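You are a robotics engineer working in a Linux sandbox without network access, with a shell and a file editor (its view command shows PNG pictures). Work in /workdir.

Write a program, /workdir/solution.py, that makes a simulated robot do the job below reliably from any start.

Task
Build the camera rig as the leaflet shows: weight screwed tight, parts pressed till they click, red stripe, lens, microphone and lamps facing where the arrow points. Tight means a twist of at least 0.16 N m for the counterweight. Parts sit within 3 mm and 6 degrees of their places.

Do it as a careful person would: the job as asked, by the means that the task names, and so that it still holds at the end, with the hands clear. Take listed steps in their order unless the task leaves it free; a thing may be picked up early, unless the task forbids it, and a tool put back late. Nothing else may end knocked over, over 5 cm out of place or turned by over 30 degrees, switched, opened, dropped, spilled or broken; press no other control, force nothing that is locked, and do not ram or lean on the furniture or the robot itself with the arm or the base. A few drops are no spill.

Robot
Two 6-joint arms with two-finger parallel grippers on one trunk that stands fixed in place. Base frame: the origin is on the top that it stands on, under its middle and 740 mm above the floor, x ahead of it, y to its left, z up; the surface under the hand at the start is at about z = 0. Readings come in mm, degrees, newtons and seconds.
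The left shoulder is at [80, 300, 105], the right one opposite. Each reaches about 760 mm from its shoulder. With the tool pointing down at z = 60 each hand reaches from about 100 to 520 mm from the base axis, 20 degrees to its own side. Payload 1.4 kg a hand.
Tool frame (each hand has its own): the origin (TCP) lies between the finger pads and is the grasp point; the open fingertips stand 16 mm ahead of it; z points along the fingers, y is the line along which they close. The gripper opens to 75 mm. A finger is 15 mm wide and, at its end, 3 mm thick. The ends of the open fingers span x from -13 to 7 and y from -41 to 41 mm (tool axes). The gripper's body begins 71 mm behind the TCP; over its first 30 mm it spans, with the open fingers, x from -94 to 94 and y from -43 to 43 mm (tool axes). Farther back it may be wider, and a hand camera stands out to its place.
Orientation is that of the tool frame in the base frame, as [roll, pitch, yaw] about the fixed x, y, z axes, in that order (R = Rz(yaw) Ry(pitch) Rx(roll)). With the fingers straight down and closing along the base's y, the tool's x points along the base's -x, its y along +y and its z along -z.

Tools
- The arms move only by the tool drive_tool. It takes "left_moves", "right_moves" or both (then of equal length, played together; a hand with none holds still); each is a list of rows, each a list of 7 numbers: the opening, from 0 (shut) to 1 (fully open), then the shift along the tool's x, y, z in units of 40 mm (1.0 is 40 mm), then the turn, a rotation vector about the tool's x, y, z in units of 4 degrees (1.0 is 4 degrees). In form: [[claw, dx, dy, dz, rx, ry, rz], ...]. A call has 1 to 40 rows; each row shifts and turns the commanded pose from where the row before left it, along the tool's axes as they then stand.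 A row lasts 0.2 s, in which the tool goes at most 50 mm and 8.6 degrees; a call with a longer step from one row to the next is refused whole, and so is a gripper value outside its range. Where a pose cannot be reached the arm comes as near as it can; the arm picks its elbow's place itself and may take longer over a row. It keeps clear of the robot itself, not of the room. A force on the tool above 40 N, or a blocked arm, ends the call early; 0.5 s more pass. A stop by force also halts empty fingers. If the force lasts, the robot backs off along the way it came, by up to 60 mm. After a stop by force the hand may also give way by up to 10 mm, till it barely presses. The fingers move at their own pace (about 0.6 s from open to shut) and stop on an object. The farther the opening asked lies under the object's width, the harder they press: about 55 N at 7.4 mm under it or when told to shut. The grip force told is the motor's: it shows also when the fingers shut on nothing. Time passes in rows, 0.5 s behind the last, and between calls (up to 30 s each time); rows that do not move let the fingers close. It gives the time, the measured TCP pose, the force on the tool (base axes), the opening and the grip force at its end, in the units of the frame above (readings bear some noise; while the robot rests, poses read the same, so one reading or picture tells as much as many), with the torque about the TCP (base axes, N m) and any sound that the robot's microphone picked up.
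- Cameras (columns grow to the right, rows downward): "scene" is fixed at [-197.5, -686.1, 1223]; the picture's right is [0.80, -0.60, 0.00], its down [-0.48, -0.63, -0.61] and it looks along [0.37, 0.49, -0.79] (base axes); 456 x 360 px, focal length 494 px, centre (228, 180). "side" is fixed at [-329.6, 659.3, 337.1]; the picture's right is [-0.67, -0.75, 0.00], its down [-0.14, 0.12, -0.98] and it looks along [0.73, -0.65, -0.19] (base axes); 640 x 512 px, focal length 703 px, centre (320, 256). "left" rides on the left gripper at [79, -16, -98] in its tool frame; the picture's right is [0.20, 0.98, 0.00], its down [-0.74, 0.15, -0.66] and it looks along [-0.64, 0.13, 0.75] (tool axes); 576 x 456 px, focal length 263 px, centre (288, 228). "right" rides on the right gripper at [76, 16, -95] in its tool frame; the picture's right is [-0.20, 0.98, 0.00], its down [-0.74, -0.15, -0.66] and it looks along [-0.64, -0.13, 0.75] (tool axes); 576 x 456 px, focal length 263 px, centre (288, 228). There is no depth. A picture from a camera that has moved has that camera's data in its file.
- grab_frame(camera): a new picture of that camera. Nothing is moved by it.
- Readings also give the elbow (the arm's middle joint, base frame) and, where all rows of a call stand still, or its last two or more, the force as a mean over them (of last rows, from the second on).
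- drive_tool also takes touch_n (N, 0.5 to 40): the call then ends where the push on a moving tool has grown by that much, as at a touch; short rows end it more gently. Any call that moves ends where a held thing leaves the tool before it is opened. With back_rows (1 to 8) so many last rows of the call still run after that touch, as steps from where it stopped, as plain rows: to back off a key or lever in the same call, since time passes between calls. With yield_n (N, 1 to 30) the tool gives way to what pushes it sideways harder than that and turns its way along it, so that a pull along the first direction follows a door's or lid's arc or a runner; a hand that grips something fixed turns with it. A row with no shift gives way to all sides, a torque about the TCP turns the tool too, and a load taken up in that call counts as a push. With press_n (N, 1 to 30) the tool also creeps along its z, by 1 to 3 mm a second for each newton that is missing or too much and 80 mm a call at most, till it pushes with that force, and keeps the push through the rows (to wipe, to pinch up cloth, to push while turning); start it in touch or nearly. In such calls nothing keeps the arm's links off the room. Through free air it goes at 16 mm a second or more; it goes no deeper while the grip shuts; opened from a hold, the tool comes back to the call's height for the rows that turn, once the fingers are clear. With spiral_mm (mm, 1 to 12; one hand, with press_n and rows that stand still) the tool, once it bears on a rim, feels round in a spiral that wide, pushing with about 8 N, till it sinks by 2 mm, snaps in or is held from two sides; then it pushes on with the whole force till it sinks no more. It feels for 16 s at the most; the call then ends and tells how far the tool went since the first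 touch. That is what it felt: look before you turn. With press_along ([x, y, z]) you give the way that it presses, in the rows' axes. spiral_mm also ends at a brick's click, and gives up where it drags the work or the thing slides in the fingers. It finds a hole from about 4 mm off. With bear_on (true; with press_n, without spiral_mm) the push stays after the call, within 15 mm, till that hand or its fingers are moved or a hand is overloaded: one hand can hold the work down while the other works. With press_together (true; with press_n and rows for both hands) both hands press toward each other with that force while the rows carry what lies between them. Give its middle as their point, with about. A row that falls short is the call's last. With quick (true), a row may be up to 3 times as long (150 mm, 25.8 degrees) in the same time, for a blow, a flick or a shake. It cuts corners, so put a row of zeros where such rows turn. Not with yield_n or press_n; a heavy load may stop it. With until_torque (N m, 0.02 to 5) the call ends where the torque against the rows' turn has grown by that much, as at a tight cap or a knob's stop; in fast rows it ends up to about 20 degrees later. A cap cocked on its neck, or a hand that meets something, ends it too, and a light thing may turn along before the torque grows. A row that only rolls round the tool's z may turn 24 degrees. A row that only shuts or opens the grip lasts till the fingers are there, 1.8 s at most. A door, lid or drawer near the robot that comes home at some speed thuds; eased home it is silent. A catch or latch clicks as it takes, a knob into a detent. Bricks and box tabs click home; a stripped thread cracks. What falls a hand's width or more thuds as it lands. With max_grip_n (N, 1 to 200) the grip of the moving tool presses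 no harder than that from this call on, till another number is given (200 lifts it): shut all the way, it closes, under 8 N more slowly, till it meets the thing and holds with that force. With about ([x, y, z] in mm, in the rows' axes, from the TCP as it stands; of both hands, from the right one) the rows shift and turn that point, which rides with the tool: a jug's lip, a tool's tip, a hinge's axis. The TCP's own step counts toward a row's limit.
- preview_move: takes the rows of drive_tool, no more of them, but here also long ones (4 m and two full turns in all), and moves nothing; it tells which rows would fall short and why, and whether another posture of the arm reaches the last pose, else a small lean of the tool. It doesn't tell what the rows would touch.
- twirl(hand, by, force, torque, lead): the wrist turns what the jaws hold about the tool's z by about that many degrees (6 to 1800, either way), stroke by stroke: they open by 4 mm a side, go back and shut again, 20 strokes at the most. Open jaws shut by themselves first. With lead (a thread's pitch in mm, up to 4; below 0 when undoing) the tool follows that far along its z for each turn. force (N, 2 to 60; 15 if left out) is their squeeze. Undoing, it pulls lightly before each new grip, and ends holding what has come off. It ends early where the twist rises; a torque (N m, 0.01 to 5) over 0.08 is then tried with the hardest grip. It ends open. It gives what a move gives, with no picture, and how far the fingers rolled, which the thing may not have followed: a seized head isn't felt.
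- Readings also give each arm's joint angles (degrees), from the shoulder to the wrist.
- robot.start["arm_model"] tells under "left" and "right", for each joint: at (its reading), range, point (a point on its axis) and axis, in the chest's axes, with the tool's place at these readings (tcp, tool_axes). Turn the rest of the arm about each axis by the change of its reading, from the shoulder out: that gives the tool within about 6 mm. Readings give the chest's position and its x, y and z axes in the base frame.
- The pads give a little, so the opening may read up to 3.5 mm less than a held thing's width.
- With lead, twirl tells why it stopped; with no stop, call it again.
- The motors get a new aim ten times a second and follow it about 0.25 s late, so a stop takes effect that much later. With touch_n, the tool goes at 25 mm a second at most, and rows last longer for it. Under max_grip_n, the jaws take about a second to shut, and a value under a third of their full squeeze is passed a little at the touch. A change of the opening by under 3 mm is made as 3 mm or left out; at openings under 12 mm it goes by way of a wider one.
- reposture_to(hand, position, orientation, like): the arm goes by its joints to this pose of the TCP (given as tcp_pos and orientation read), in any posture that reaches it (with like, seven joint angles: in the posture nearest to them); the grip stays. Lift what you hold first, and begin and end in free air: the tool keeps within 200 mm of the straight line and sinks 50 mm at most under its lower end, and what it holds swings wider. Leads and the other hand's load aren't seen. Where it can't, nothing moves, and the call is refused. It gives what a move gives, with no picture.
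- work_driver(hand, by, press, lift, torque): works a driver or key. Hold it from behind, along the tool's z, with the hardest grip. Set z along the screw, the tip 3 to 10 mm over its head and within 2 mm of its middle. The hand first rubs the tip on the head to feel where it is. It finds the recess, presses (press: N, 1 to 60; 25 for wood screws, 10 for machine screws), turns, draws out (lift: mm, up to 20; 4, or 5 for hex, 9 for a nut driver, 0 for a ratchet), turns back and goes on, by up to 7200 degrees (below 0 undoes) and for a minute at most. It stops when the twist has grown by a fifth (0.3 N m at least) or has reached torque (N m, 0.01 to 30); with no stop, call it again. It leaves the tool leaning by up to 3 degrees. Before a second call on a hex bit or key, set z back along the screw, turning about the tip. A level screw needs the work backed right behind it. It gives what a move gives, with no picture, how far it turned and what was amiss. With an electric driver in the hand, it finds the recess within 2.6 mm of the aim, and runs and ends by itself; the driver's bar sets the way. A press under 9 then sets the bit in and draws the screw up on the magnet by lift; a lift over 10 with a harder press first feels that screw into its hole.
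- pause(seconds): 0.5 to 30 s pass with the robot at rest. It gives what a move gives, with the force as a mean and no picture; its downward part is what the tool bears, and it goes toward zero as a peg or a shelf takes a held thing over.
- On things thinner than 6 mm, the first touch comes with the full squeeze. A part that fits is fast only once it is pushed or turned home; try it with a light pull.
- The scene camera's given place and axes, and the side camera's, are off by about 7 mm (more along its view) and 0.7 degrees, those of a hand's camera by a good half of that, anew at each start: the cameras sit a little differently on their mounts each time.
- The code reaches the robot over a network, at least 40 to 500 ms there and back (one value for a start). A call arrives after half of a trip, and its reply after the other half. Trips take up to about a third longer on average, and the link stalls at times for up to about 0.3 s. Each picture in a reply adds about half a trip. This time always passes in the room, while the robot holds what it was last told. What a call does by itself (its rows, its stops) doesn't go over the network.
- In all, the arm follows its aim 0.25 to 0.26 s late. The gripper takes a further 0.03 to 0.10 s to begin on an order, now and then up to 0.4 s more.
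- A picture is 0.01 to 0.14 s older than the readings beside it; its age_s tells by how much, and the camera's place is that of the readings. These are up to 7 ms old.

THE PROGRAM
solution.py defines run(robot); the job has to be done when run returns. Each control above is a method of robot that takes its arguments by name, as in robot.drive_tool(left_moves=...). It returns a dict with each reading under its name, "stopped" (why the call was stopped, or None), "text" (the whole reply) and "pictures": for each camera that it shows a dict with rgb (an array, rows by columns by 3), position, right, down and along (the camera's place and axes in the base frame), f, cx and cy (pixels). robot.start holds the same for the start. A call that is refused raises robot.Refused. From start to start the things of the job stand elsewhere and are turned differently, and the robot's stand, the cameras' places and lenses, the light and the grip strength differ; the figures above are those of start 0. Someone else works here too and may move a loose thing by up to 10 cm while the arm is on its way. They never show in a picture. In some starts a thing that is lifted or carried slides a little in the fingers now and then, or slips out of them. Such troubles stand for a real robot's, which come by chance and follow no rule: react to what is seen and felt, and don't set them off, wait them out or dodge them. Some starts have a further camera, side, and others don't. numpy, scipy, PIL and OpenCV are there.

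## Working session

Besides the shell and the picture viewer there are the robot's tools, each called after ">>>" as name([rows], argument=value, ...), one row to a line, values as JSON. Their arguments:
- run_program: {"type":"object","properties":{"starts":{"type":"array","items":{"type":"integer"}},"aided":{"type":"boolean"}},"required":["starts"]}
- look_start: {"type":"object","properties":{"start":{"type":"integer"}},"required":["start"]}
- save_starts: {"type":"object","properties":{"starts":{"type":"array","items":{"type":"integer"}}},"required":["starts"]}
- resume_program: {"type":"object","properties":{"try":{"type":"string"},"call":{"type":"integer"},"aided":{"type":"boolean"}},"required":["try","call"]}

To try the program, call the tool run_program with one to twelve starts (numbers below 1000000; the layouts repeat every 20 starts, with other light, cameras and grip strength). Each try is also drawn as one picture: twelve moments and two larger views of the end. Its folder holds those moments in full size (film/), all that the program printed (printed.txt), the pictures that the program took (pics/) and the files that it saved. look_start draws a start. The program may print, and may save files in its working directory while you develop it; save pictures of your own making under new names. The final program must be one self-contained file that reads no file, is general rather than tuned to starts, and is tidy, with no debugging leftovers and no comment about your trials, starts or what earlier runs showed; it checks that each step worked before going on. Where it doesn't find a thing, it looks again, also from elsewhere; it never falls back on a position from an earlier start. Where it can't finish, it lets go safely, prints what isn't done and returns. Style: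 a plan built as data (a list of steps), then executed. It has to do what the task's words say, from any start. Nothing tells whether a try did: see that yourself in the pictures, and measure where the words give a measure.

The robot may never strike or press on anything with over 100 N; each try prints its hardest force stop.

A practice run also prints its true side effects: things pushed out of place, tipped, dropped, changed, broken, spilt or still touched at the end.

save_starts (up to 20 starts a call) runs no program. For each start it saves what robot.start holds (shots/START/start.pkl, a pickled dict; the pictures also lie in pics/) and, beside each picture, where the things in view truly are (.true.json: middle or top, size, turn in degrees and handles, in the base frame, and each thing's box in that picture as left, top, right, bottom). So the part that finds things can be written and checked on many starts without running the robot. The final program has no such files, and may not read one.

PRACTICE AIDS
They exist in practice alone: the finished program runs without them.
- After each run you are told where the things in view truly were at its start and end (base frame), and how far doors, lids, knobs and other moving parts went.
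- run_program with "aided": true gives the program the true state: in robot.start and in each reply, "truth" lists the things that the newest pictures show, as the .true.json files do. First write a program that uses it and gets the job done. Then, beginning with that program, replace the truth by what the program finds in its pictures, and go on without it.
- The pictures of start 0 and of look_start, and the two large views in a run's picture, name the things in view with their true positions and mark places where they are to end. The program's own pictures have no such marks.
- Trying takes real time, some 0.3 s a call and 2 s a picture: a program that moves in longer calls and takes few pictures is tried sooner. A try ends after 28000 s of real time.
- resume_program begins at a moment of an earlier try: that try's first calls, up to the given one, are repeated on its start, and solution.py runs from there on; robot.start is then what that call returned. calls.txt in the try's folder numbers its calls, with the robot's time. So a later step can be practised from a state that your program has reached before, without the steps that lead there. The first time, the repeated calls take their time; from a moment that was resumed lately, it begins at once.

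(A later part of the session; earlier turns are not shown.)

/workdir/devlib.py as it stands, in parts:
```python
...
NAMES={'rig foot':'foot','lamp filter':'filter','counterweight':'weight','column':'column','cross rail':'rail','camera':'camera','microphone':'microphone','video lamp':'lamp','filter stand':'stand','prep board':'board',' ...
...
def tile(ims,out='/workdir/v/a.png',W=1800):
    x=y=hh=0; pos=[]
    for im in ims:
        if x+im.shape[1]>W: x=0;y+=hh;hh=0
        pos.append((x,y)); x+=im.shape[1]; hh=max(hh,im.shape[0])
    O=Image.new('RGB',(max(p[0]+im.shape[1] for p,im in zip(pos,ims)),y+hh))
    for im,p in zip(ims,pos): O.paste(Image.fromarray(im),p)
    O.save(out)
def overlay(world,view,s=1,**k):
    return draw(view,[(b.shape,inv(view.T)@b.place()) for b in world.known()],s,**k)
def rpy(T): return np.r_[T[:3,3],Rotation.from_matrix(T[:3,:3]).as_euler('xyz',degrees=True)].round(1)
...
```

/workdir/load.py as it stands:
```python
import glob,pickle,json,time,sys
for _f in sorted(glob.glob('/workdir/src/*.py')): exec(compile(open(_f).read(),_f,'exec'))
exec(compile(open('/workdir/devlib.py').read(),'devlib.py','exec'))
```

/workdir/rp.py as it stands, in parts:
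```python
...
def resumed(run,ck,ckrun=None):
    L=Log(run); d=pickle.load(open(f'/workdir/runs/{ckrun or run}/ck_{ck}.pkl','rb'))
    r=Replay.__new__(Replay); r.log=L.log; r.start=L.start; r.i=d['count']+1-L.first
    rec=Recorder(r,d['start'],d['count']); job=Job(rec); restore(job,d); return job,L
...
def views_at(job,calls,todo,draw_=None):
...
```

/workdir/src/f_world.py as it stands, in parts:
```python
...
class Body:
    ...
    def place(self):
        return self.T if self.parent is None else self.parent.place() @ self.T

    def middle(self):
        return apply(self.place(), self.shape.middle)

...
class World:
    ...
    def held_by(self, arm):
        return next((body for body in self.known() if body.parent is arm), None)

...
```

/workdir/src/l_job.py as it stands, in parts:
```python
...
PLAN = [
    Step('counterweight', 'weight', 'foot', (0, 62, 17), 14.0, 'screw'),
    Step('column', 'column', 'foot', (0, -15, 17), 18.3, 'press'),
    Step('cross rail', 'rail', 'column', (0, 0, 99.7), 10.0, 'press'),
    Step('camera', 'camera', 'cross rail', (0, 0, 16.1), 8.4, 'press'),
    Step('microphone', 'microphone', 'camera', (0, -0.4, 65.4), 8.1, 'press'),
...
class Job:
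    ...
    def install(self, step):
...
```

```bash
cd /workdir && cat src/i_motion.py src/j_eyes.py src/k_legs.py
```

```text
# ---------------------------------------------------------------- moving the hands

PARKED = np.array([50, -15, 81, 84, 0, 0], float)
MIRROR = np.array([-1, 1, 1, 1, -1, -1])


def mirrored(arm, q):
    """Joint angles written for the left arm, for either arm."""
    return np.array(q, float) * (1 if arm.side > 0 else MIRROR)


class Hands:
    """Moves the tools to true poses, always from where they were last read."""

    def __init__(self, robot, world):
        self.robot, self.world = robot, world

    def call(self, control, **arguments):
        reply = getattr(self.robot, control)(**arguments)
        self.world.read(reply)
        return reply

    def rows(self, arm, steps, **options):
        """Plays steps of the tool (mm and radians, in its own axes)."""
        rows = [[float(v) for v in (arm.claw / FULL_OPENING, *(step[:3] / 40), *(np.degrees(step[3:]) / 4))]
                for step in steps]
        return self.call('drive_tool', **{f'{arm.name}_moves': rows}, **options)

    def drive(self, arm, poses, **options):
        aims = [arm.reading, *arm.readings_for(np.array(poses))]
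        return self.rows(arm, list(map(difference, aims, aims[1:])), **options)

    def line(self, arm, goal, mm=12.0, **options):
        start = arm.place()
        distance, angle = gap(start, goal)
        count = int(min(40, 1 + max(distance / mm, angle / 4)))
        return self.drive(arm, [between(start, goal, (k + 1) / count) for k in range(count)], **options)

    def settle(self, arm, goal, mm=0.8, tries=5):
        """Creeps up on a pose until the readings agree with it."""
        for _ in range(tries):
            distance, angle = gap(arm.place(), goal)
            if distance < mm and angle < mm:
                return
            self.line(arm, goal, 6)

    def grip(self, arm, opening, **options):
        arm.claw = opening
        return self.rows(arm, [np.zeros(6)], **options)

    def burden(self, arm):
        """Balls that fill the hand and what it holds, in the tool's frame."""
        held = self.world.held_by(arm)
        return np.concatenate([arm.hand_balls(max(arm.opening, arm.claw))] + ([carried(held.T, held.part.balls)] if held else []))

    def follow(self, arm, corners, mm=28.0):
        """Goes through joint angles, slowing at each corner. False if a call was cut short."""
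        path = []
        for a, b in zip(corners, corners[1:]):
            steps = joint_steps(arm, a, b, mm, 7)
            path += [(2 * a + steps[0]) / 3, *steps[:-1], (2 * b + np.r_[[a], steps][-2]) / 3, b]
        for k in range(0, len(path), 40):
            if self.drive(arm, arm.tool_at(np.array(path[k:k + 40])))['stopped']:
                return False
        return True

    def travel(self, arm, goal):
        """Takes the arm to joint angles by a clear way."""
        for _ in range(3):
            corners = Room(self.world, arm).route(goal, self.burden(arm))
            self.follow(arm, corners)
            distance, angle = gap(arm.place(), arm.tool_at(goal))
            if distance < 15 and angle < 4:
                return
        raise Failure(f'the {arm.name} arm did not get where it was sent')

    def park(self, arm):
        if np.abs(arm.joints() - mirrored(arm, PARKED)).max() > 10:
            self.travel(arm, mirrored(arm, PARKED))


# ---------------------------------------------------------------- looking

# Joint angles of the left arm, high above the table, from which its camera sees all of its half.
SURVEY = ((0, -10, 80, 90, 0, 0), (-45, 5, 70, 70, 40, -45), (-50, 5, 65, 60, 5, 105), (-60, -15, 80, 90, -15, 105),
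          (-65, -15, 95, 80, -35, 105), (5, -10, 75, 90, 25, 95), (30, -30, 95, 80, 15, 70),
          (40, -15, 85, 90, 0, 85), (15, 0, 70, 88, 0, -60))
FLAT = spread((2, 2, 0.15), (0.08, 0.08, 1.5))
LEANING = spread(2.5, 3)


class Eyes:
    """Finds the bodies with the hands' cameras and keeps the world's estimate up to date."""

    def __init__(self, world, hands, parts):
        self.world, self.hands, self.parts = world, hands, parts

    def look(self, arm, body):
        view = self.world.snap(arm)
        return self.world.fit(view, [body])

    def place_cameras(self, views):
        for view in views:
            self.world.mount_camera(view)

    def calibrate(self, views, foot, board):
        """Learns the arms' errors from views of the foot, and then of the board too."""
        world, standing = self.world, [arm.reading for arm in self.world.arms]
        prior = world.cov.copy()

        def in_view(view):
            return view.sees(view.project(apply(inv(view.T) @ foot.T, foot.shape.points))).mean()

        for guess in Finder(world, views, foot).candidates(4):
            world.put(foot, guess, spread((15, 15, 0.1), (0.05, 0.05, 4)))
            clear = sorted((view for view in views if in_view(view) > 0.35), key=in_view, reverse=True)
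            shares = [world.fit(view, [foot]).get(foot, (0, 0))[1] for view in clear]
            if shares and np.median(shares) > 0.8:
                break
            world.cov = prior.copy()
            for arm in world.arms:
                arm.errors[:] = 0
        else:
            raise Failure('the foot was not found')
        self.place_cameras(views)
        self.find(foot, views)
        if not self.find(board, views):
            raise Failure('the board was not found')
        for view in sorted(views, key=in_view, reverse=True):
            world.fit(view, [foot])
        for arm, reading in zip(world.arms, standing):
            world.stand(arm, reading)
        self.place_cameras(views)

    def find(self, body, views, guesses=None):
        """Searches the views for a body, near the guesses if there are any. True if it is there."""
        finder = Finder(self.world, views, body)
        found = finder.best(finder.candidates(5) if guesses is None else guesses)
        if found:
            self.world.put(body, found[0], FLAT if found[1] else LEANING)
        return bool(found)

    def find_furniture(self, views):
        """The leaflet and the tubs, which are only there to be kept clear of."""
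        self.find(self.world.new_body('leaflet', self.parts['leaflet']), views)
        for _ in range(4):
            tub, options = self.world.new_body('tub', self.parts['long tub']), []
            for tub.part in (self.parts['long tub'], self.parts['short tub']):
                finder = Finder(self.world, views, tub)
                options += [(finder.rate(T[None])[0], tub.part, T) for T in finder.candidates(1)]
            if not options:
                return
            _, tub.part, T = max(options, key=lambda option: option[0])
            if not self.find(tub, views, [T]):
                return

    def find_filters(self, stand, filters, views):
        """The stand is found with the filters in it, then each filter on its own."""
        stand.part = self.parts['full stand']
        found = self.find(stand, views)
        stand.part = self.parts['stand']
        for body, slot in zip(filters, SLOTS):
            if found:
                self.world.put(body, stand.place() @ pose(slot), spread((1.5, 1.5, 0.3), (1, 1, 1)))


# ---------------------------------------------------------------- choosing grasps

REGRASP_COST = 5.0
SKEWS = (0, 9, -9)


class Target:
    """Poses that a body may be put at, how deep it goes in there, with which grasps, and what it costs to go on."""

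    def __init__(self, places, depth=0.0, wanted=True, onward=0.0):
        self.places, self.depth, self.wanted = np.array(places), depth, wanted
        self.onward = np.broadcast_to(onward, len(self.places))


class Leg:
    """One hand's share in moving a body: to a place, or into the other hand.

    The body is first renamed to its like pose. In that frame the tool takes it at 'take' and has it at 'hold'."""

    def __init__(self, cost=np.inf, arm=None, grasp=None, like=None, hold=None, skew=0, place=None):
        self.cost, self.arm, self.grasp, self.like, self.hold = cost, arm, grasp, like, hold
        self.take = None if hold is None else hold @ pose(R=rot(EX, skew))
        self.place, self.last, self.next = place, False, None


def cheapest(*legs):
    return min(legs, key=lambda leg: leg.cost)


class Mover:
    """Plans how a body gets to its seat, if need be by way of other places or of the other hand."""

    def __init__(self, world, body, depth=0.0, shunned=()):
        """depth is how deep the body now sits in something. shunned lists (arm, grip) that have failed."""
        self.world, self.body, self.part = world, body, body.part
        self.rooms = [Room(world, arm, [body], alone=True) for arm in world.arms]
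        if body.parent in world.arms:
            self.takes = np.full((2, 1, len(self.part.grasps)), np.inf)
            self.likes, self.skews = np.zeros((2,) + self.takes.shape, int)
            like, grasp = self.part.nearest_grasp(inv(body.T))
            self.takes[world.arms.index(body.parent), 0, grasp], self.likes[:] = 0, like
        else:
            options = [self.costs(Target([body.place()], depth), skew) for skew in SKEWS[:1 if depth else None]]
            costs, likes = np.swapaxes(options, 0, 1)
            self.skews, self.takes = costs.argmin(0), costs.min(0) + self.part.costs
            self.likes = np.take_along_axis(likes, self.skews[None], 0)[0].astype(int)
        self.takes += [[[1.5 * shunned.count((arm, grip)) for grip in self.part.grips]] for arm in world.arms]

    def costs(self, target, skew=0, wanted=(True, True)):
        """Costs and like poses, each by arm, place and grasp."""
        found = [room.grasp_costs(self.part, target.places, target.depth, want & target.wanted, skew)
                 for room, want in zip(self.rooms, wanted)]
        return np.array([costs for costs, _ in found]), np.array([likes for _, likes in found])

    def ends(self, target):
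        """What it costs to get to the target with each arm and grasp."""
        return (self.costs(target)[0] + target.onward[:, None]).min(1, keepdims=True) + self.part.costs

    def taking(self, cost, a, g, like=0, place=None):
        first, second = self.part.symmetries[[self.likes[a, 0, g], like]]
        return Leg(cost, self.world.arms[a], g, first @ inv(second), second @ self.part.grasps[g],
                   SKEWS[self.skews[a, 0, g]], place)

    def leg(self, target):
        """The best leg to one of the target's places."""
        if not len(target.places):
            return Leg()
        puts, likes = self.costs(target, wanted=np.isfinite(self.takes[:, 0]))
        way = np.linalg.norm(target.places[:, :3, 3] - self.body.place()[:3, 3], axis=1)
        total = self.takes + puts + (target.onward + way / 400)[:, None]
        a, p, g = np.unravel_index(total.argmin(), total.shape)
        return self.taking(total[a, p, g], a, g, likes[a, p, g], target.places[p])

    def by_way_of(self, stops, target):
        """The best leg to one of the stops, from which a second one gets to the target."""
        ends, best = self.ends(target), Leg()
        for batch in np.array_split(stops.places, 1 + len(stops.places) // 200):
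            onward = (self.costs(Target(batch, stops.depth), wanted=np.isfinite(ends[:, 0]))[0] + ends).min((0, 2))
            onward += np.linalg.norm(batch[:, :3, 3] - target.places[0, :3, 3], axis=1) / 400 + 1
            good = np.isfinite(onward)
            best = cheapest(best, self.leg(Target(batch[good], stops.depth, onward=onward[good])))
            if best.cost < 1.5 * REGRASP_COST:
                break
        return best

    def hand_to_hand(self, target):
        """The best leg into the other hand, from which the body gets to the target with at most one more handover."""
        part, ends = self.part, self.ends(target)[:, 0]
        for _ in range(2):
            further, options = np.full(ends.shape, np.inf), []
            for a in (0, 1):
                for g in np.argsort(ends[1 - a])[:min(30, np.isfinite(ends[1 - a]).sum())]:
                    for hold in part.symmetries @ part.grasps[g]:
                        room = part.room_beside(hold, part.grips[g])
                        costs = np.where(room > 2, ends[1 - a, g] + 3 + 12 / np.abs(room), np.inf)
                        further[a] = np.minimum(further[a], costs + part.costs)
                        costs += self.takes[a, 0]
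                        options += [(costs[h], a, h, g, hold) for h in np.flatnonzero(np.isfinite(costs))]
            for cost, a, h, g, hold in sorted(options, key=lambda option: option[0])[:25]:
                leg = self.taking(cost, a, h)
                leg.next = Leg(0, self.world.arms[1 - a], g, np.eye(4), hold)
                if self.meeting(leg) is not None:
                    return leg
            ends = further
        return Leg()

    def meeting(self, leg):
        """A pose of the body in the air at which it can pass from the leg's hand to the next; or None."""
        chance, count = np.random.default_rng(0), 30000
        places = np.tile(np.eye(4), (count, 1, 1))
        places[:, :3, :3] = Rotation.from_quat(chance.normal(size=(count, 4))).as_matrix()
        places[:, :3, 3] = chance.uniform((130, -150, 100), (450, 150, 420), (count, 3))
        costs, balls = places[:, 2, 3] / 300, []
        for side in (leg, leg.next):
            for back in (0, BACK_OFF):
                margin = side.arm.margin(side.arm.solve(places @ side.hold @ pose(-back * EZ)))
                places, costs = places[margin > 5], (costs + 5 / np.maximum(margin, 5))[margin > 5]
        if not len(places):
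            return None
        for side in (leg, leg.next):
            room, arm = self.rooms[self.world.arms.index(side.arm)], side.arm
            q = arm.solve(np.array([places @ side.hold @ pose(-back * EZ) for back in (0, BACK_OFF)]))
            for stage in q:
                clear = room.arm_clearance(stage, np.r_[arm.hand_balls(40), carried(inv(side.hold), self.part.balls)])
                costs += np.where(clear > 8, 20 / np.abs(clear), np.inf)
            balls.append(np.concatenate([arm.link_balls(q[0]), carried(arm.tool_at(q[0]), WRIST_BALLS)], 1))
        costs[apart(*balls) < 20] = np.inf
        return places[costs.argmin()] if np.isfinite(costs).any() else None

    def free_places(self, R, site):
        """Poses in random order at which the body, turned by R, lies flat and clear of the rest and of the site."""
        board = next(body for body in self.world.bodies if body.name == 'board')
        chance, count = np.random.default_rng(0), 3000
        places = stepped(np.c_[chance.uniform((140, -480), (520, 480), (count, 2)), np.zeros((count, 3)),
                               chance.uniform(-np.pi, np.pi, count)])
        lying = pose(R=R)
        lying[2, 3] = -apply(lying, self.part.balls[:, :3])[:, 2].min()
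        places = places @ lying
        points = apply(inv(board.place()), carried(places, self.part.balls)[..., :3])
        beyond = (np.abs(points[..., :2]) - board.shape.high[:2]).max(2)
        on_board = beyond.max(1) < -6
        places[on_board, 2, 3] += BOARD_TOP
        places = places[on_board | (beyond.min(1) > 8)]
        room = Room(self.world, self.world.arms[0], [self.body, board], alone=True)
        room.add(*site, 15)
        return places[room.clearance(carried(places, self.part.balls), table=False) > 15][:1000]

    def towards(self, seat, site, slots=None):
        """The next leg towards a seat. A body that only stands in slots may also pass from hand to hand."""
        best = self.leg(seat)
        best.last = True
        if best.cost < REGRASP_COST + 1:
            return best
        stops = slots or Target(self.free_places(np.eye(3), site))
        best = cheapest(best, self.by_way_of(stops, seat))
        if np.isinf(best.cost) and slots:
            best = self.hand_to_hand(seat)
        elif np.isinf(best.cost) and angle_between(self.body.place()[:3, 2], EZ) > 5:
            nearness = np.linalg.norm(stops.places[:, :3, 3] - seat.places[0, :3, 3], axis=1) / 100
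            near = np.argsort(nearness)[:300]
            upright = Target(stops.places[near], onward=nearness[near])
            side = max(SIDES_DOWN, key=lambda R: R[2] @ self.body.place()[2, :3])
            best = cheapest(self.leg(upright), self.by_way_of(Target(self.free_places(side, site)), upright))
        return best
```

```bash
cd /workdir && cat src/l_job.py && cat rec.py x2.py rp.py t17.py
```

```text
# ---------------------------------------------------------------- the job


class Step:
    """A part to be fitted onto an earlier one: where it sits in that one's frame, how deep, and how it is fastened."""

    def __init__(self, name, kind, onto, seat, depth, fastening):
        self.name, self.kind, self.onto = name, kind, onto
        self.seat, self.depth, self.fastening = pose(seat), depth, fastening


PLAN = [
    Step('counterweight', 'weight', 'foot', (0, 62, 17), 14.0, 'screw'),
    Step('column', 'column', 'foot', (0, -15, 17), 18.3, 'press'),
    Step('cross rail', 'rail', 'column', (0, 0, 99.7), 10.0, 'press'),
    Step('camera', 'camera', 'cross rail', (0, 0, 16.1), 8.4, 'press'),
    Step('microphone', 'microphone', 'camera', (0, -0.4, 65.4), 8.1, 'press'),
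    Step('first lamp', 'lamp', 'cross rail', (115, 0, 16.1), 11.7, 'press'),
    Step('second lamp', 'lamp', 'cross rail', (-115, 0, 16.1), 11.7, 'press'),
    Step('first filter', 'filter', 'first lamp', (0, -6.7, 43.8), 44.0, 'slide'),
    Step('second filter', 'filter', 'second lamp', (0, -6.7, 43.8), 44.0, 'slide'),
]
SLOT_DEPTH = 12.0
IN_HAND = spread((2.5, 0.7, 2.5), (1.5, 4, 1.5))


class Setback(Exception):
    """Something went otherwise than planned, and the step is to be taken up afresh."""


class Job:
    def __init__(self, robot):
        self.world, self.parts = World(robot), make_parts()
        self.hands = Hands(robot, self.world)
        self.eyes = Eyes(self.world, self.hands, self.parts)
        self.fitted, self.shunned = {}, []

    def survey(self):
        world, hands, eyes = self.world, self.hands, self.eyes

        def new(kind):
            return world.new_body(kind, self.parts[kind])

        for arm in world.arms:
            hands.follow(arm, [arm.joints(), HOME, mirrored(arm, PARKED)])
        views = []
        for arm in world.arms:
            arm.claw = 0
            for q in SURVEY:
                hands.follow(arm, [arm.joints(), mirrored(arm, q)])
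                views.append(world.snap(arm))
            hands.follow(arm, [arm.joints(), mirrored(arm, PARKED)])
        self.fitted['foot'] = new('foot')
        eyes.calibrate(views, self.fitted['foot'], new('board'))
        self.stand = new('stand')
        eyes.find_filters(self.stand, [new('filter'), new('filter')], views)
        eyes.find_furniture(views)
        for kind in ('column', 'rail', 'camera', 'lamp', 'lamp', 'microphone', 'weight'):
            eyes.find(new(kind), views)

    def site(self):
        """The box on the table that the rail will stand over."""
        return self.fitted['foot'].place() @ pose((0, -15, 0)), (-140, -15, 0), (140, 15, 100)

    def seat(self, step):
        return self.fitted[step.onto].place() @ step.seat

    def sunk(self, body):
        """How deep a loose body stands in a slot."""
        return SLOT_DEPTH if body.name == 'filter' and body.place()[2, 2] > 0.9 else 0.0

    def plan(self, step):
        """The body to use for a step, and its next leg."""
        world, part, options = self.world, self.parts[step.kind], []
        loose = [body for body in world.known() if body.part is part and body not in self.fitted.values()]
        upright = part.grasps[:, 2, 2] < -0.999 if step.fastening == 'screw' else True
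        for body in [body for body in loose if body.parent in world.arms] or loose:
            slots = None
            if step.kind == 'filter':
                places = [self.stand.place() @ pose(slot) for slot in SLOTS]
                free = [T for T in places if all(gap(T, other.place())[0] > 10 for other in loose if other is not body)]
                slots = Target(free, SLOT_DEPTH)
            mover = Mover(world, body, self.sunk(body), self.shunned)
            options.append((body, mover.towards(Target([self.seat(step)], step.depth, upright), self.site(), slots)))
        if not options or np.isinf(min(leg.cost for _, leg in options)):
            raise Failure(f'no way was found to bring the {step.name}')
        return min(options, key=lambda option: option[1].cost)

    def install(self, step):
        for _ in range(10):
            body, leg = self.plan(step)
            self.world.rename(body, leg.like)
            if body.parent is not leg.arm:
                self.take(body, leg)
            if leg.last:
                self.bring(body, lambda: self.seat(step), step.depth)
                getattr(self, step.fastening)(body, step)
                self.fitted[step.name] = body
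                self.let_go(body, leg, self.fitted[step.onto])
                self.eyes.look(leg.arm, body)
                return
            if leg.next:
                self.hand_over(body, leg)
            else:
                self.put_down(body, leg)

    def make_way(self, arm):
        for other in self.world.arms:
            if other is not arm:
                self.hands.park(other)

    def reach(self, body, leg):
        """Brings the open hand round the body, looking on the way."""
        arm, hands, part = leg.arm, self.hands, body.part
        grip, room = part.grips[leg.grasp], Room(self.world, arm, [body], alone=True)
        tool = (body.place() @ leg.take)[None]
        narrow = arm.hand_balls(grip.opening(0))
        stages, clear = room.ways_out(tool, narrow, part.rises[leg.grasp])
        near, far = inv(body.place()) @ stages[:, 0]
        arm.claw = grip.opening(min(clear[0] + 2, room.arm_clearance(arm.solve(tool), narrow)[0]))
        hands.travel(arm, arm.solve(body.place() @ far))
        for _ in range(3):
            self.eyes.look(arm, body)
            if gap(arm.place(), body.place() @ far)[0] < 8:
                break
            hands.line(arm, body.place() @ far)
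        hands.line(arm, body.place() @ near)
        hands.settle(arm, body.place() @ near, 2, 1)
        hands.settle(arm, body.place() @ leg.take, 1, 3)

    def pinch(self, body, leg):
        """Shuts the fingers on the body, which then lies square between them."""
        arm, grip = leg.arm, body.part.grips[leg.grasp]
        self.hands.grip(arm, 0)
        if not grip.width - 5 < arm.opening < grip.width + 3:
            raise Setback(f'the fingers shut to {arm.opening:.1f} mm on the {body.name}')
        T = inv(arm.place()) @ body.place()
        point, axis = apply(leg.hold @ inv(body.part.grasps[leg.grasp]), grip.point), leg.hold[:3, 1]
        T = turned(T, turn_between(T[:3, :3] @ axis, EY), apply(T, point))
        self.world.put(body, shifted(T, -apply(T, point)[1] * EY), IN_HAND, arm)

    def take(self, body, leg):
        arm, depth = leg.arm, self.sunk(body)
        self.make_way(arm)
        self.reach(body, leg)
        self.pinch(body, leg)
        start = arm.place()
        if depth:
            self.hands.line(arm, shifted(start, (depth + 2) * EZ), 4)
        self.hands.line(arm, arm.eased(shifted(start, (depth + LIFT) * EZ)), 8)

    def bring(self, body, goal, depth):
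        """Carries the held body to just above its goal and lines it up by sight."""
        arm, hands = body.parent, self.hands

        def above(height):
            return shifted(goal(), height * goal()[:3, 2]) @ inv(body.T)

        hands.travel(arm, arm.solve(arm.eased(above(depth + LIFT))))
        self.world.loosen(body, IN_HAND)
        self.eyes.look(arm, body)
        for _ in range(3):
            hands.settle(arm, above(depth + 3), 0.5)
            self.eyes.look(arm, body)
            if gap(arm.place(), above(depth + 3))[0] < 1:
                break
        hands.settle(arm, above(depth + 2), 0.4)

    def push(self, arm, way, newtons, rows, **options):
        along = [float(v) for v in arm.place()[:3, :3].T @ way]
        return self.hands.rows(arm, np.zeros((rows, 6)), press_n=newtons, press_along=along, **options)

    def put_down(self, body, leg):
        arm, depth = leg.arm, SLOT_DEPTH if body.name == 'filter' else 0
        self.bring(body, lambda: leg.place, depth)
        self.push(arm, -EZ, 3, 5)
        self.let_go(body, leg, None)
        self.world.put(body, leg.place, FLAT)
        self.eyes.look(arm, body)

    def hand_over(self, body, leg):
        giver, taker = leg.arm, leg.next.arm
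        self.eyes.look(giver, body)
        leg.hold = inv(body.T)
        place = Mover(self.world, body).meeting(leg)
        self.hands.travel(giver, giver.solve(place @ leg.hold))
        self.reach(body, leg.next)
        self.pinch(body, leg.next)
        self.hands.grip(giver, body.part.grips[leg.grasp].opening(6))
        self.hands.line(giver, giver.place() @ pose(-BACK_OFF * EZ))
        self.hands.park(giver)

    def let_go(self, body, leg, base):
        """Opens the fingers and backs away from a body that now stands on its own."""
        arm, hands, part = leg.arm, self.hands, body.part
        grip, room = part.grips[leg.grasp], Room(self.world, arm, [body], alone=True)
        tool, narrow = arm.place()[None], arm.hand_balls(grip.opening(0))
        stages, clear = room.ways_out(tool, narrow, part.rises[leg.grasp])
        self.world.put(body, inv(base.place()) @ body.place() if base else body.place(), spread(1.5, 1.5), base)
        hands.grip(arm, grip.opening(min(clear[0] + 2, room.arm_clearance(arm.solve(tool), narrow)[0])))
        hands.line(arm, stages[0, 0], 7)
        hands.line(arm, stages[1, 0])

    def screw(self, body, step):
        arm = body.parent
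        self.push(arm, -EZ, 4, 5)
        for _ in range(3):
            self.hands.call('twirl', hand=arm.name, by=1800, torque=0.25, lead=2.0)

    def press(self, body, step):
        arm = body.parent
        self.push(arm, -EZ, 6, 6)
        self.push(arm, -EZ, 26, 6)

    def slide(self, body, step):
        arm = body.parent
        self.push(arm, -EZ, 4, 15)
        self.push(arm, -EZ, 15, 6)

class Recorder:
    def __init__(s,robot,start=None,count=0):
        s.r=robot; s.start=start or robot.start; s.Refused=robot.Refused; s.log=[('start',{},s.start)]; s.count=count; s.truth={}
    def __getattr__(s,name):
        def f(**k):
            s.count+=1
            r=getattr(s.r,name)(**k); s.log.append((name,k,r))
            if TRACE: trace(s,name,k,r)
            return r
        return f
    def save(s): pickle.dump(s.log,open('log.pkl','wb'))
TRACE=True; LINES=[]
def note(*a): LINES.append(' '.join(str(x) for x in a))
def say(*a): note(*a); print(*a)
USUAL=('clock','left_','right_','left joints','right joints','chest ')
def extra(r): return ' | '.join(l for l in r['text'].split('\n') if l.strip() and not l.startswith(USUAL))[:300]
def trace(s,name,k,r):
    if name=='grab_frame': return
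    h=k.get('hand') or ('left' if 'left_moves' in k else 'right'); o={a:b for a,b in k.items() if 'moves' not in a and a not in('hand','press_along')}
    note('  #%d'%s.count,name[:5],h[0],len(k.get(h+'_moves',[])),o or '',r[h+'_tcp_pos'],'F',r.get(h+'_mean force',r[h+'_contact_force']),'o',r[h+'_opening'],r['stopped'] or '',extra(r))
def snapshot(job):
    w=job.world; key={id(p):k for k,p in job.parts.items()}
    return dict(start=w.robot.start,count=w.robot.count,cov=w.cov.copy(),arms=[{k:(v.copy() if hasattr(v,'copy') else v) for k,v in a.__dict__.items()} for a in w.arms],
        bodies=[(b.name,key[id(b.part)],b.T,None if b.parent is None else w.members.index(b.parent)) for b in w.bodies],fitted={k:w.bodies.index(b) for k,b in job.fitted.items()})
def restore(job,d):
    w=job.world
    for a,x in zip(w.arms,d['arms']): a.__dict__.update(x)
    for n,k,T,p in d['bodies']: w.new_body(n,job.parts[k]).T=T
    for b,(n,k,T,p) in zip(w.bodies,d['bodies']): b.parent=None if p is None else w.members[p]
    w.cov=d['cov']; job.fitted={k:w.bodies[i] for k,i in d['fitted'].items()}; job.stand=[b for b in w.bodies if b.name=='stand'][0]
def instrument(job):
    w=job.world; fit=w.fit
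    def traced(view,doubtful=(),**k):
        before={b:b.T for b in doubtful}; shown=fit(view,doubtful,**k)
        if 'foot' in job.fitted and hasattr(job,'stand'):
            tr=getattr(w.robot,'log',[[0,0,{}]])[-1][2].get('truth') if isinstance(w.robot,Recorder) else None
            note('  #%d look'%w.robot.count,view.arm.name[0],' '.join('%s:%.0f/%.2f'%(b.name[:4],*v) for b,v in shown.items() if v[0]>8),*['| d%s %s'%(b.name[:4],dd(difference(before[b],b.T)).round(1).tolist()) for b in doubtful])
            if tr: note('      truth',*['%s%s y%s t%s'%(NAMES[t['name']][:4],t['centre'],t['yaw'],t['tilt']) for t in tr if NAMES.get(t['name']) in [b.name for b in doubtful]+['foot']],'est',*[np.r_[b.middle(),rpy(b.place())[3:]].round(1).tolist() for b in doubtful])
        return shown
    w.fit=traced
def dev_run(robot,body,checkpoint=None):
    import traceback
    d=pickle.load(open(checkpoint,'rb')) if checkpoint else None
    robot=Recorder(robot,*((d['start'],d['count']) if d else ())); job=Job(robot)
    if d: restore(job,d)
    instrument(job)
    def mark(name): pickle.dump(snapshot(job),open('ck_%s.pkl'%name,'wb')); say('CHECKPOINT',name,robot.count)
    try: body(job,mark)
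    except Exception: say(traceback.format_exc()[-900:])
    robot.save(); open('trace.txt','w').write('\n'.join(LINES)+'\n')
def body(job,mark):
    job.survey(); mark('0')
    for i,step in enumerate(PLAN[:3]):
        note('STEP',step.name); job.install(step); mark(str(i+1))
def run(robot): dev_run(robot,body)
from load import *
exec(open('/workdir/rec.py').read()); TRACE=False
class Log:
    """random access to a run's calls by number"""
    def __init__(s,run):
        s.dir=f'/workdir/runs/{run}'; s.log=pickle.load(open(s.dir+'/log.pkl','rb')); s.start=s.log[0][2]
        s.first=len(open(s.dir+'/calls.txt').read().strip().split('\n'))-(len(s.log)-1)
    def __getitem__(s,n): return s.log[n-s.first]
def resumed(run,ck,ckrun=None):
    L=Log(run); d=pickle.load(open(f'/workdir/runs/{ckrun or run}/ck_{ck}.pkl','rb'))
    r=Replay.__new__(Replay); r.log=L.log; r.start=L.start; r.i=d['count']+1-L.first
    rec=Recorder(r,d['start'],d['count']); job=Job(rec); restore(job,d); return job,L
class Stop(Exception): pass
def views_at(job,calls,todo,draw_=None):
    out=[]; w=job.world; fit=w.fit
    def f(view,doubtful=(),**k):
        s=fit(view,doubtful,**k)
        if w.robot.count in calls:
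            out.append(draw_(w,view,s) if draw_ else overlay(w,view,1.5))
            if w.robot.count>=max(calls): raise Stop
        return s
    w.fit=f
    try: todo()
    except Stop: pass
    return out
from rp import *
job,L=resumed('008_start1','0')
def d(w,v,s): print(w.robot.count,rpy(job.fitted['foot'].place()),[dd(a.errors[Arm.MOUNT]) for a in w.arms]); return overlay(w,v,1.5)
print(rpy(job.fitted['foot'].place()))
tile(views_at(job,[42,55,90,96],lambda:[job.install(s) for s in PLAN],d))
```

```bash
cd /workdir && cat devlib.py load.py x3.py && ls runs && cat runs/008_start1/trace.txt | cut -c1-260 | head -80
```

```text
import pickle, time
from PIL import Image
np.set_printoptions(precision=2,suppress=True,linewidth=180)
NAMES={'rig foot':'foot','lamp filter':'filter','counterweight':'weight','column':'column','cross rail':'rail','camera':'camera','microphone':'microphone','video lamp':'lamp','filter stand':'stand','prep board':'board','camera rig leaflet':'leaflet','napkin tub':'tub','towel tub':'tub','laundry tub':'tub'}
def truth_pose(t,parts):
    part=parts[NAMES[t['name']]]; R=rot(EZ,t['yaw'])
    return pose(np.array(t['centre'])-R@part.shape.middle,R)
def draw(view,scene,s=2,creases=False,box=None,gamma=0.7,ks=None):
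    a=(255*(view.rgb/255.)**gamma).astype(np.uint8); a[view.blind]=a[view.blind]*[1,.8,.8]
    a=cv2.resize(a,None,fx=s,fy=s,interpolation=cv2.INTER_CUBIC)
    for k in (range(len(scene)) if ks is None else ks):
        o=Outline(view,scene,k,creases,2000)
        for p,f in zip(o.pixels,o.faint):
            cv2.circle(a,tuple(np.round(((p+.5)*s-.5)*16).astype(int)),12 if s>1.5 else 6,(0,255,255) if f else (0,255,0),-1,cv2.LINE_AA,4)
    a=a[::-1,::-1]
    if box: a=a[int(box[1]*s):int(box[3]*s),int(box[0]*s):int(box[2]*s)]
    return np.ascontiguousarray(a)
def tile(ims,out='/workdir/v/a.png',W=1800):
    x=y=hh=0; pos=[]
    for im in ims:
        if x+im.shape[1]>W: x=0;y+=hh;hh=0
        pos.append((x,y)); x+=im.shape[1]; hh=max(hh,im.shape[0])
    O=Image.new('RGB',(max(p[0]+im.shape[1] for p,im in zip(pos,ims)),y+hh))
    for im,p in zip(ims,pos): O.paste(Image.fromarray(im),p)
    O.save(out)
def overlay(world,view,s=1,**k):
    return draw(view,[(b.shape,inv(view.T)@b.place()) for b in world.known()],s,**k)
def rpy(T): return np.r_[T[:3,3],Rotation.from_matrix(T[:3,:3]).as_euler('xyz',degrees=True)].round(1)
def dd(d): return np.r_[d[:3],np.degrees(d[3:])].round(2)
class Replay:
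    """Feeds recorded replies back, whatever the arguments."""
    class Refused(Exception): pass
        s.log=pickle.load(open(path if path.endswith('.pkl') else f'/workdir/runs/{path}/log.pkl','rb')); s.start=s.log[0][2]; s.i=1
    def __getattr__(s,name):
        def f(**k):
            n,_,r=s.log[s.i]; assert n==name,(s.i,n,name); s.i+=1; return r
        return f
    def truth(s):
        seen={}
        for _,_,r in s.log[:60]:
            for t in (r.get('truth') or []):
                if t['name'] in NAMES: seen[t['name']+str(t['centre'])]=t
        return list(seen.values())
def survey_views(r,w,count=18):
    V=[]
    while len(V)<count:
        n,k,rep=r.log[r.i]
        if n=='grab_frame': V.append(w.snap(w.arms[k['camera']=='right']))
        else: w.read(getattr(r,n)())
    return V
def compare(w,TR):
    out=[]
    for b in w.bodies:
        if b.T is None:
            if b.name!='tub': out.append(b.name+':MISSING')
            continue
        c=[t for t in TR if NAMES[t['name']]==b.name]
        if not c: continue
        T=b.place(); m=apply(T,b.shape.middle if b.name!='leaflet' else (0,96.5,133))
        t=min(c,key=lambda t:norm(m-t['centre'])); per=360/len(b.part.symmetries)
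        yaw=np.degrees(np.arctan2(T[1,0],T[0,0])); e=np.r_[m-t['centre'],(yaw-t['yaw']+per/2)%per-per/2,angle_between(T[:3,2],EZ)-t['tilt']]
        if b.name=='weight': e[3]=0
        bad=abs(e).max()>(3.5 if b.part.exact else 9)
        out.append(b.name[:4]+('!%s'%e.round(0).astype(int).tolist() if bad else ':%.1f'%abs(e).max()))
    return ' '.join(out)
import glob,pickle,json,time,sys
for _f in sorted(glob.glob('/workdir/src/*.py')): exec(compile(open(_f).read(),_f,'exec'))
exec(compile(open('/workdir/devlib.py').read(),'devlib.py','exec'))
def body(job,mark):
    w,h=job.world,job.hands; a=w.arms[0]; a.claw=30
    T=pose((303,35,135),rot(EX,-30)@rot(EZ,-90)@rot(EY,180))
    q=a.solve(T); say(q.round()); h.travel(a,q); out=[]
    def step(d,n=1,tag='',**k):
        before=a.reading; R=a.reading[:3,:3]
        r=h.rows(a,[np.r_[R.T@np.array(d,float)/n,0,0,0]]*n,**k)
        say(tag,d,n,'moved',(a.reading[:3,3]-before[:3,3]).round(1),'rot',dd(difference(before,a.reading))[3:].round(1),'F',r['left_contact_force'])
    for i in range(3): step((0,0,0))
    for i in range(2): r=h.call('pause',seconds=1); say('pause',r['left_tcp_pos'])
    for i in range(6): step((.4,0,0))
    for i in range(6): step((-.4,0,0))
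    for i in range(5): step((0,0,-.4))
    for i in range(4): step((0,0,0),3)
    for i in range(3):
        step((0,0,10),4); step((0,0,-10),8)
    for i in range(3):
        step((0,0,10),4); step((0,0,-10),2)
def run(robot): dev_run(robot,body,'/workdir/runs/008_start1/ck_0.pkl')
002_start1
003_start1
004_start1
005_start1
006_start1
007_start0
007_start3
008_start1
009_start1
  #1 drive l 18  [228.9, 503.1, 233.4] F [-0.1, -0.8, -0.7] o 74.9  
  #2 drive r 18  [229.9, -501.2, 233.3] F [2.2, -0.2, 0.8] o 74.9  
  #3 drive l 11  [312.8, 300.1, 209.4] F [2.8, 0.5, 3.1] o 0.0  
  #5 drive l 16  [226.1, -49.9, 264.8] F [-2.5, 1.6, -2.1] o 0.0  
  #7 drive l 26  [386.2, -46.0, 306.4] F [-3.1, 3.9, -4.9] o 0.0  
  #9 drive l 9  [278.9, 94.6, 269.1] F [1.8, -2.3, 3.7] o 0.0  
  #11 drive l 5  [293.9, 106.3, 234.8] F [-0.1, 3.4, -2.8] o 0.0  
  #13 drive l 14  [373.7, 296.5, 252.8] F [3.0, 0.0, 2.9] o 0.0  
  #15 drive l 10  [275.3, 420.0, 231.3] F [1.4, 0.0, 1.3] o 0.0  
  #17 drive l 6  [236.0, 504.9, 218.5] F [-0.3, -1.2, 0.7] o 0.0  
  #19 drive l 20  [385.6, 349.2, 222.9] F [-1.8, 0.2, -0.9] o 0.0  
  #21 drive l 10  [229.8, 500.7, 231.6] F [1.0, -1.8, -0.7] o 0.0  
  #22 drive r 11  [312.0, -300.6, 210.1] F [1.9, -0.8, 2.3] o 0.0  
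  #24 drive r 16  [224.7, 49.5, 266.0] F [2.7, 1.1, 2.8] o 0.0  
  #26 drive r 26  [386.8, 46.4, 305.7] F [-1.0, -1.2, -2.3] o 0.0  
  #28 drive r 9  [276.3, -94.1, 269.2] F [1.4, 2.1, 1.7] o 0.0  
  #30 drive r 5  [296.0, -106.8, 232.6] F [0.2, 2.2, 1.7] o 0.0  
  #32 drive r 14  [372.0, -295.4, 256.7] F [-2.7, 0.8, -4.6] o 0.0  
  #34 drive r 10  [274.2, -416.9, 229.3] F [1.9, -0.1, 1.5] o 0.0  
  #36 drive r 6  [234.9, -505.5, 218.5] F [-1.5, 1.7, -3.5] o 0.0  
  #38 drive r 20  [386.5, -348.9, 224.6] F [5.6, -2.1, 3.0] o 0.0  
  #40 drive r 10  [230.3, -500.0, 232.8] F [2.1, -0.9, 1.6] o 0.0  
CHECKPOINT 0 40
STEP counterweight
  #41 drive r 36  [294.0, -133.0, 90.8] F [1.3, 0.0, 1.1] o 63.1  
  #42 look r foot:158/0.86 boar:165/1.00 rail:257/0.84 micr:35/0.99 weig:90/0.74 | dweig [0.0, -0.0, 0.0, -0.0, -0.0, 0.1]
      truth foot[318.0, 30.0, 28.0] y-90.0 t0 weig[297.0, -137.0, 26.0] y-16.0 t0 est [297.0, -138.1, 26.1, -0.0, -0.0, -117.7]
  #43 drive r 3  [296.7, -132.1, 55.8] F [0.2, 0.0, 2.1] o 63.1  
  #44 drive r 1  [294.8, -133.5, 57.1] F [2.6, 1.3, 0.5] o 63.1  
  #45 drive r 4  [295.2, -132.5, 37.1] F [-0.4, -0.1, 1.8] o 63.1  
  #46 drive r 1  [295.8, -132.5, 36.7] F [-0.7, -0.29, 0.36] o 47.1  
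  #47 drive r 4  [294.8, -131.4, 58.5] F [0.5, 0.1, -5.6] o 47.1  
  #48 drive r 22  [377.2, 34.4, 94.9] F [-5.5, -8.0, -7.7] o 47.1  
  #49 look r foot:181/0.73 boar:166/1.00 colu:22/1.00 rail:133/1.00 micr:47/0.84 weig:68/0.77 | dweig [1.2, 2.0, 0.4, 2.9, -2.3, -0.0]
      truth foot[318.0, 30.0, 28.0] y-90.0 t0 weig[378.0, 28.0, 82.0] y11.0 t1 est [379.0, 26.2, 82.3, 3.4, -0.8, -90.6]
  #50 drive r 4  [380.6, 37.1, 73.8] F [-2.8, -2.2, -3.8] o 47.1  
  #51 drive r 1  [377.7, 36.0, 71.6] F [-5.8, -7.0, -5.9] o 47.1  
  #52 drive r 1  [378.5, 36.7, 74.0] F [3.4, 3.9, -1.5] o 47.1  
  #53 drive r 1  [377.8, 34.9, 71.7] F [6.2, 7.2, -0.8] o 47.1  
  #54 drive r 1  [378.0, 36.2, 72.8] F [4.4, 5.6, -3.1] o 47.1  
  #55 look r foot:208/0.61 boar:135/0.96 colu:18/1.00 rail:133/0.96 micr:47/0.93 weig:68/0.50 | dweig [-0.1, -0.1, -0.2, 0.2, 0.1, -0.0]
      truth foot[318.0, 30.0, 28.0] y-90.0 t0 weig[377.0, 31.0, 59.0] y11.0 t4 est [378.4, 28.6, 59.7, 0.1, 0.4, -90.2]
  #56 drive r 1  [379.8, 37.1, 73.4] F [-4.4, -5.9, -6.1] o 47.1  
  #57 drive r 1  [379.1, 35.3, 71.8] F [4.2, 6.1, -3.2] o 47.1  
  #58 drive r 1  [377.9, 35.7, 73.6] F [-2.5, -2.7, -7.2] o 47.1  
  #59 drive r 1  [378.4, 35.9, 73.9] F [-0.7, -2.1, -5.5] o 47.1  
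  #60 drive r 1  [379.8, 35.5, 74.0] F [-7.4, -7.5, -7.8] o 47.1  
  #61 look r foot:205/0.68 boar:138/1.00 colu:18/1.00 rail:134/0.95 micr:43/0.91 weig:68/0.52 | dweig [-0.0, -0.0, -0.0, 0.2, -0.0, 0.0]
      truth foot[318.0, 30.0, 28.0] y-90.0 t0 weig[379.0, 31.0, 61.0] y11.0 t4 est [379.9, 28.1, 61.4, 0.2, 0.2, -90.0]
  #62 drive r 1  [380.8, 35.1, 72.6] F [-5.2, -5.2, -6.1] o 47.1  
  #63 drive r 1  [378.6, 35.8, 72.2] F [-2.0, -1.4, -4.5] o 47.1  
  #64 drive r 1  [379.0, 35.1, 71.8] F [1.2, 0.8, -4.2] o 47.1  
  #65 drive r 1  [377.6, 34.4, 73.8] F [5.8, 7.6, -1.6] o 47.1  
  #66 drive r 1  [380.0, 34.8, 74.2] F [5.3, 6.5, -3.3] o 47.1  
  #67 look r foot:203/0.70 boar:139/1.00 colu:18/1.00 rail:134/0.98 micr:42/0.91 weig:67/0.51 | dweig [-0.0, -0.0, -0.1, 0.1, -0.1, -0.0]
      truth foot[318.0, 30.0, 28.0] y-90.0 t0 weig[379.0, 30.0, 60.0] y11.0 t4 est [380.1, 27.5, 61.1, 0.0, 0.0, -90.1]
  #68 drive r 1  [380.1, 35.2, 71.7] F [-1.7, -1.5, -5.1] o 47.1  
  #69 drive r 1  [379.2, 35.0, 70.8] F [3.6, 5.0, -2.8] o 47.1  
  #70 drive r 1  [378.5, 34.4, 71.4] F [-3.9, -4.9, -6.3] o 47.1  
  #71 drive r 1  [379.4, 35.7, 74.3] F [-4.7, -4.2, -4.9] o 47.1  
  #72 drive r 1  [378.3, 34.9, 71.0] F [4.8, 5.0, 0.1] o 47.1  
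  #73 drive r 5 {'press_n': 4} [378.1, 34.8, 70.5] F [2.57, 2.49, -0.02] o 47.1  
  #74 twirl r 0 {'by': 1800, 'torque': 0.25, 'lead': 2.0} [380.8, 35.5, 69.3] F [-5.5, -6.8, -5.4] o 47.9 the arm has no room for the strokes fingers rolled: 30.0 | strokes: 1 | stopped: the arm has no room for the strokes
  #75 twirl r 0 {'by': 1800, 'torque': 0.25, 'lead': 2.0} [380.7, 34.9, 68.6] F [2.53, 2.09, -2.83] o 47.9 the arm has no room for the strokes fingers rolled: 0.0 | strokes: 0 | stopped: the arm has no room for the strokes
  #76 twirl r 0 {'by': 1800, 'torque': 0.25, 'lead': 2.0} [379.9, 34.5, 66.5] F [3.99, 4.29, -3.59] o 47.9 the arm has no room for the strokes fingers rolled: 0.0 | strokes: 0 | stopped: the arm has no room for the strokes
  #77 drive r 1  [379.4, 33.6, 68.0] F [3.32, 3.85, -1.71] o 62.7  
  #78 drive r 3  [379.9, 33.2, 88.5] F [-4.8, -3.6, -2.4] o 62.7  
  #79 drive r 3  [380.4, 34.9, 122.4] F [3.3, 3.9, 2.2] o 62.7  
  #80 look r foot:275/0.89 boar:152/1.00 colu:39/0.85 rail:220/0.75 came:50/0.82 weig:92/0.63 | dweig [0.1, -0.3, -2.7, 0.1, 0.2, 0.1]
      truth foot[318.0, 30.0, 28.0] y-90.0 t0 weig[380.0, 30.0, 49.0] y-19.0 t0 est [381.3, 27.6, 50.6, -0.4, -1.5, -120.1]
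CHECKPOINT 1 80
STEP column
  #81 drive r 40  [232.1, -502.4, 224.7] F [-1.9, 2.4, -3.1] o 62.7  
  #82 drive r 1  [234.1, -506.6, 232.2] F [0.3, -0.6, -0.7] o 62.7  
  #83 drive l 23  [268.2, 202.4, 132.7] F [0.7, 0.7, 1.1] o 48.3  
  #84 look l foot:55/1.00 boar:67/1.00 colu:98/0.88 rail:204/0.97 came:67/0.88 lamp:18/1.00 weig:21/0.98 | dcolu [0.2, 0.1, 0.0, -0.0, -0.0, -0.4]
      truth foot[318.0, 30.0, 28.0] y-90.0 t0 colu[268.0, 170.0, 65.0] y-90.0 t0 est [268.9, 169.9, 65.0, 0.0, -0.0, -90.7]
  #85 drive l 4  [269.3, 185.6, 99.9] F [2.5, 0.7, 1.5] o 48.3  
  #86 drive l 4  [268.8, 175.0, 83.1] F [1.1, 0.7, 0.6] o 48.3  
  #87 drive l 1  [269.4, 174.8, 83.1] F [0.04, 0.21, 0.38] o 25.5  
```

View /workdir/start0/pics/000_side.png

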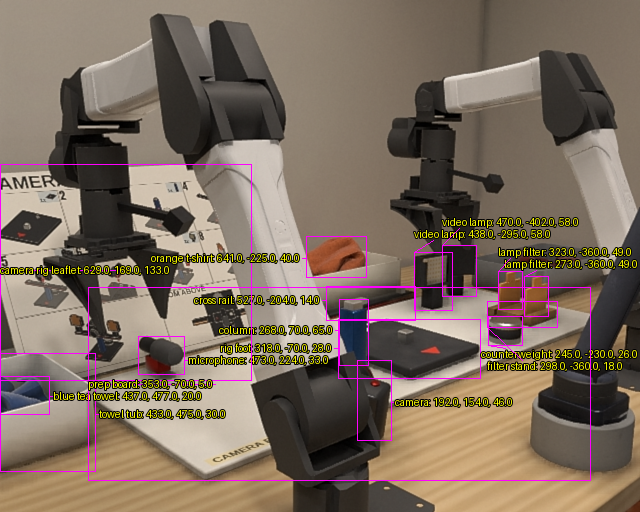

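```bash
cd /workdir && sed -n 80,175p runs/008_start1/trace.txt | grep -v drive | cut -c1-260; cat > t18.py <<'E'
from rp import *
job,L=resumed('008_start1','0')
def d(w,v,s):
    b=w.held_by(v.arm); tr=L[w.robot.count][2]['truth']
    print(w.robot.count,{k.name[:4]:np.round(x,2).tolist() for k,x in s.items() if x[0]>20})
    if b: print('   est',np.r_[b.middle(),rpy(b.place())[3:]].round(1),[(t['centre'],t['yaw'],t['tilt']) for t in tr if NAMES.get(t['name'])==b.name],'foot',rpy(job.fitted['foot'].place()))
    return overlay(w,v,1.5)
try: tile(views_at(job,[49,55,90,96],lambda:[job.install(s) for s in PLAN],d))
except Exception as e: print(repr(e))
E
python t18.py
```

```text
  #90 look l foot:143/0.95 boar:136/1.00 colu:63/0.50 rail:288/0.95 weig:86/0.64 | dcolu [-0.0, -0.0, 0.0, 0.0, 0.0, -0.0]
      truth foot[318.0, 30.0, 28.0] y-90.0 t0 colu[300.0, 31.0, 124.0] y-90.0 t1 est [300.6, 30.1, 125.0, -0.3, 0.5, -90.2]
  #96 look l foot:142/1.00 boar:84/1.00 colu:61/0.58 rail:244/0.96 weig:87/0.81 | dcolu [-1.7, 0.1, 0.4, -0.2, 1.8, -0.2]
      truth foot[318.0, 30.0, 28.0] y-90.0 t0 colu[301.0, 28.0, 102.0] y-90.0 t0 est [302.0, 27.6, 103.3, -0.2, 1.8, -90.4]
  #100 look l foot:140/1.00 boar:78/1.00 colu:62/0.34 rail:228/0.94 weig:89/0.80 | dcolu [0.1, -0.0, -0.0, 0.0, -0.0, 0.0]
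      truth foot[318.0, 30.0, 28.0] y-90.0 t0 colu[301.0, 28.0, 102.0] y-90.0 t2 est [301.5, 27.5, 103.4, -0.2, -0.3, -90.3]
  #102 look l foot:140/1.00 boar:78/1.00 colu:62/0.34 rail:232/0.95 weig:89/0.80 | dcolu [0.0, -0.0, 0.0, -0.0, -0.0, 0.0]
      truth foot[318.0, 30.0, 28.0] y-90.0 t0 colu[302.0, 28.0, 102.0] y-90.0 t2 est [302.4, 27.2, 103.6, -0.1, -0.3, -90.3]
  #113 look l foot:129/0.93 boar:113/1.00 colu:85/0.15 rail:281/0.95 lamp:29/1.00 weig:94/0.83 | dcolu [-0.0, 0.0, -0.0, 0.0, -0.0, -0.0]
      truth foot[318.0, 30.0, 28.0] y-90.0 t0 colu[302.0, -37.0, 40.0] y72.0 t90 est [305.8, 11.7, 91.9, 0.6, -4.8, -90.5]
CHECKPOINT 2 113
STEP cross rail
  #115 look l foot:67/0.24 boar:82/0.88 colu:54/0.04 rail:99/0.99 weig:85/0.85 | drail [-0.0, 0.0, -0.0, 0.0, 0.0, 0.0]
      truth foot[318.0, 30.0, 28.0] y-90.0 t0 rail[465.0, 30.0, 24.0] y-90.0 t0 est [465.8, 28.8, 24.0, -0.1, -0.0, -90.1]
  #121 look l foot:34/0.98 boar:144/1.00 rail:75/0.99 lamp:30/0.98 weig:21/1.00 | drail [0.7, 0.1, -0.5, 0.1, 0.1, -0.3]
      truth foot[318.0, 30.0, 28.0] y-90.0 t0 rail[301.0, 21.0, 184.0] y-90.0 t4 est [302.1, 20.7, 184.3, 1.1, -4.0, -90.4]
  #127 look l foot:45/0.97 boar:138/1.00 rail:67/1.00 lamp:25/1.00 weig:25/1.00 | drail [0.0, 0.1, -0.0, 0.0, -0.0, 0.0]
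      truth foot[318.0, 30.0, 28.0] y-90.0 t0 rail[303.0, 18.0, 163.0] y-90.0 t5 est [303.5, 17.1, 163.3, 0.5, -4.9, -90.4]
  #133 look l foot:42/0.99 boar:140/1.00 rail:69/1.00 lamp:27/1.00 weig:25/1.00 | drail [0.0, 0.0, 0.0, 0.0, 0.0, 0.0]
      truth foot[318.0, 30.0, 28.0] y-90.0 t0 rail[303.0, 18.0, 165.0] y-90.0 t5 est [303.2, 16.7, 165.5, 0.8, -4.6, -90.4]
  #139 look l foot:45/0.97 boar:140/1.00 rail:67/1.00 lamp:25/1.00 weig:24/1.00 | drail [0.0, 0.0, -0.0, 0.0, -0.0, 0.0]
      truth foot[318.0, 30.0, 28.0] y-90.0 t0 rail[303.0, 18.0, 163.0] y-90.0 t5 est [303.7, 16.9, 163.8, 0.6, -4.6, -90.5]
  #150 look l foot:64/0.98 boar:139/1.00 colu:63/0.05 rail:45/0.10 lamp:52/0.98 weig:46/0.90 | drail [-0.0, 0.0, 0.0, 0.0, -0.0, 0.0]
      truth foot[318.0, 30.0, 28.0] y-90.0 t0 rail[301.0, 22.0, 66.0] y-90.0 t17 est [303.6, 20.1, 108.6, 0.8, -4.8, -90.3]
CHECKPOINT 3 150
49 {'foot': [196.51, 0.71], 'boar': [166.21, 1.0], 'colu': [21.79, 1.0], 'rail': [209.37, 0.97], 'micr': [62.21, 0.82], 'weig': [69.63, 0.75]}
   est [378.8  25.5  83.    3.4  -0.8 -90.6] [([378.0, 28.0, 82.0], 11.0, 1)] foot [318.8  28.5   9.9  -0.   -0.  -90.2]
55 {'foot': [209.15, 0.59], 'boar': [136.78, 0.84], 'rail': [134.26, 0.94], 'micr': [48.01, 0.93], 'weig': [69.61, 0.49]}
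   est [378.3  28.3  60.2  -0.1   0.3 -90.2] [([377.0, 31.0, 59.0], 11.0, 4)] foot [318.8  28.4   9.9  -0.   -0.  -90.2]
90 {'foot': [144.05, 0.95], 'boar': [154.83, 1.0], 'colu': [99.86, 0.57], 'rail': [286.64, 0.95], 'weig': [96.97, 0.64]}
   est [301.4  27.3 124.6  -0.7   4.2 -90.7] [([300.0, 31.0, 124.0], -90.0, 1)] foot [318.9  28.5   9.9  -0.   -0.  -90.2]
96 {'foot': [142.36, 1.0], 'boar': [99.61, 0.99], 'colu': [101.28, 0.54], 'rail': [243.27, 0.96], 'weig': [99.76, 0.79]}
   est [302.6  25.3 102.6  -0.4   3.5 -90.5] [([301.0, 28.0, 102.0], -90.0, 0)] foot [318.9  28.5   9.8  -0.    0.  -90.2]
```

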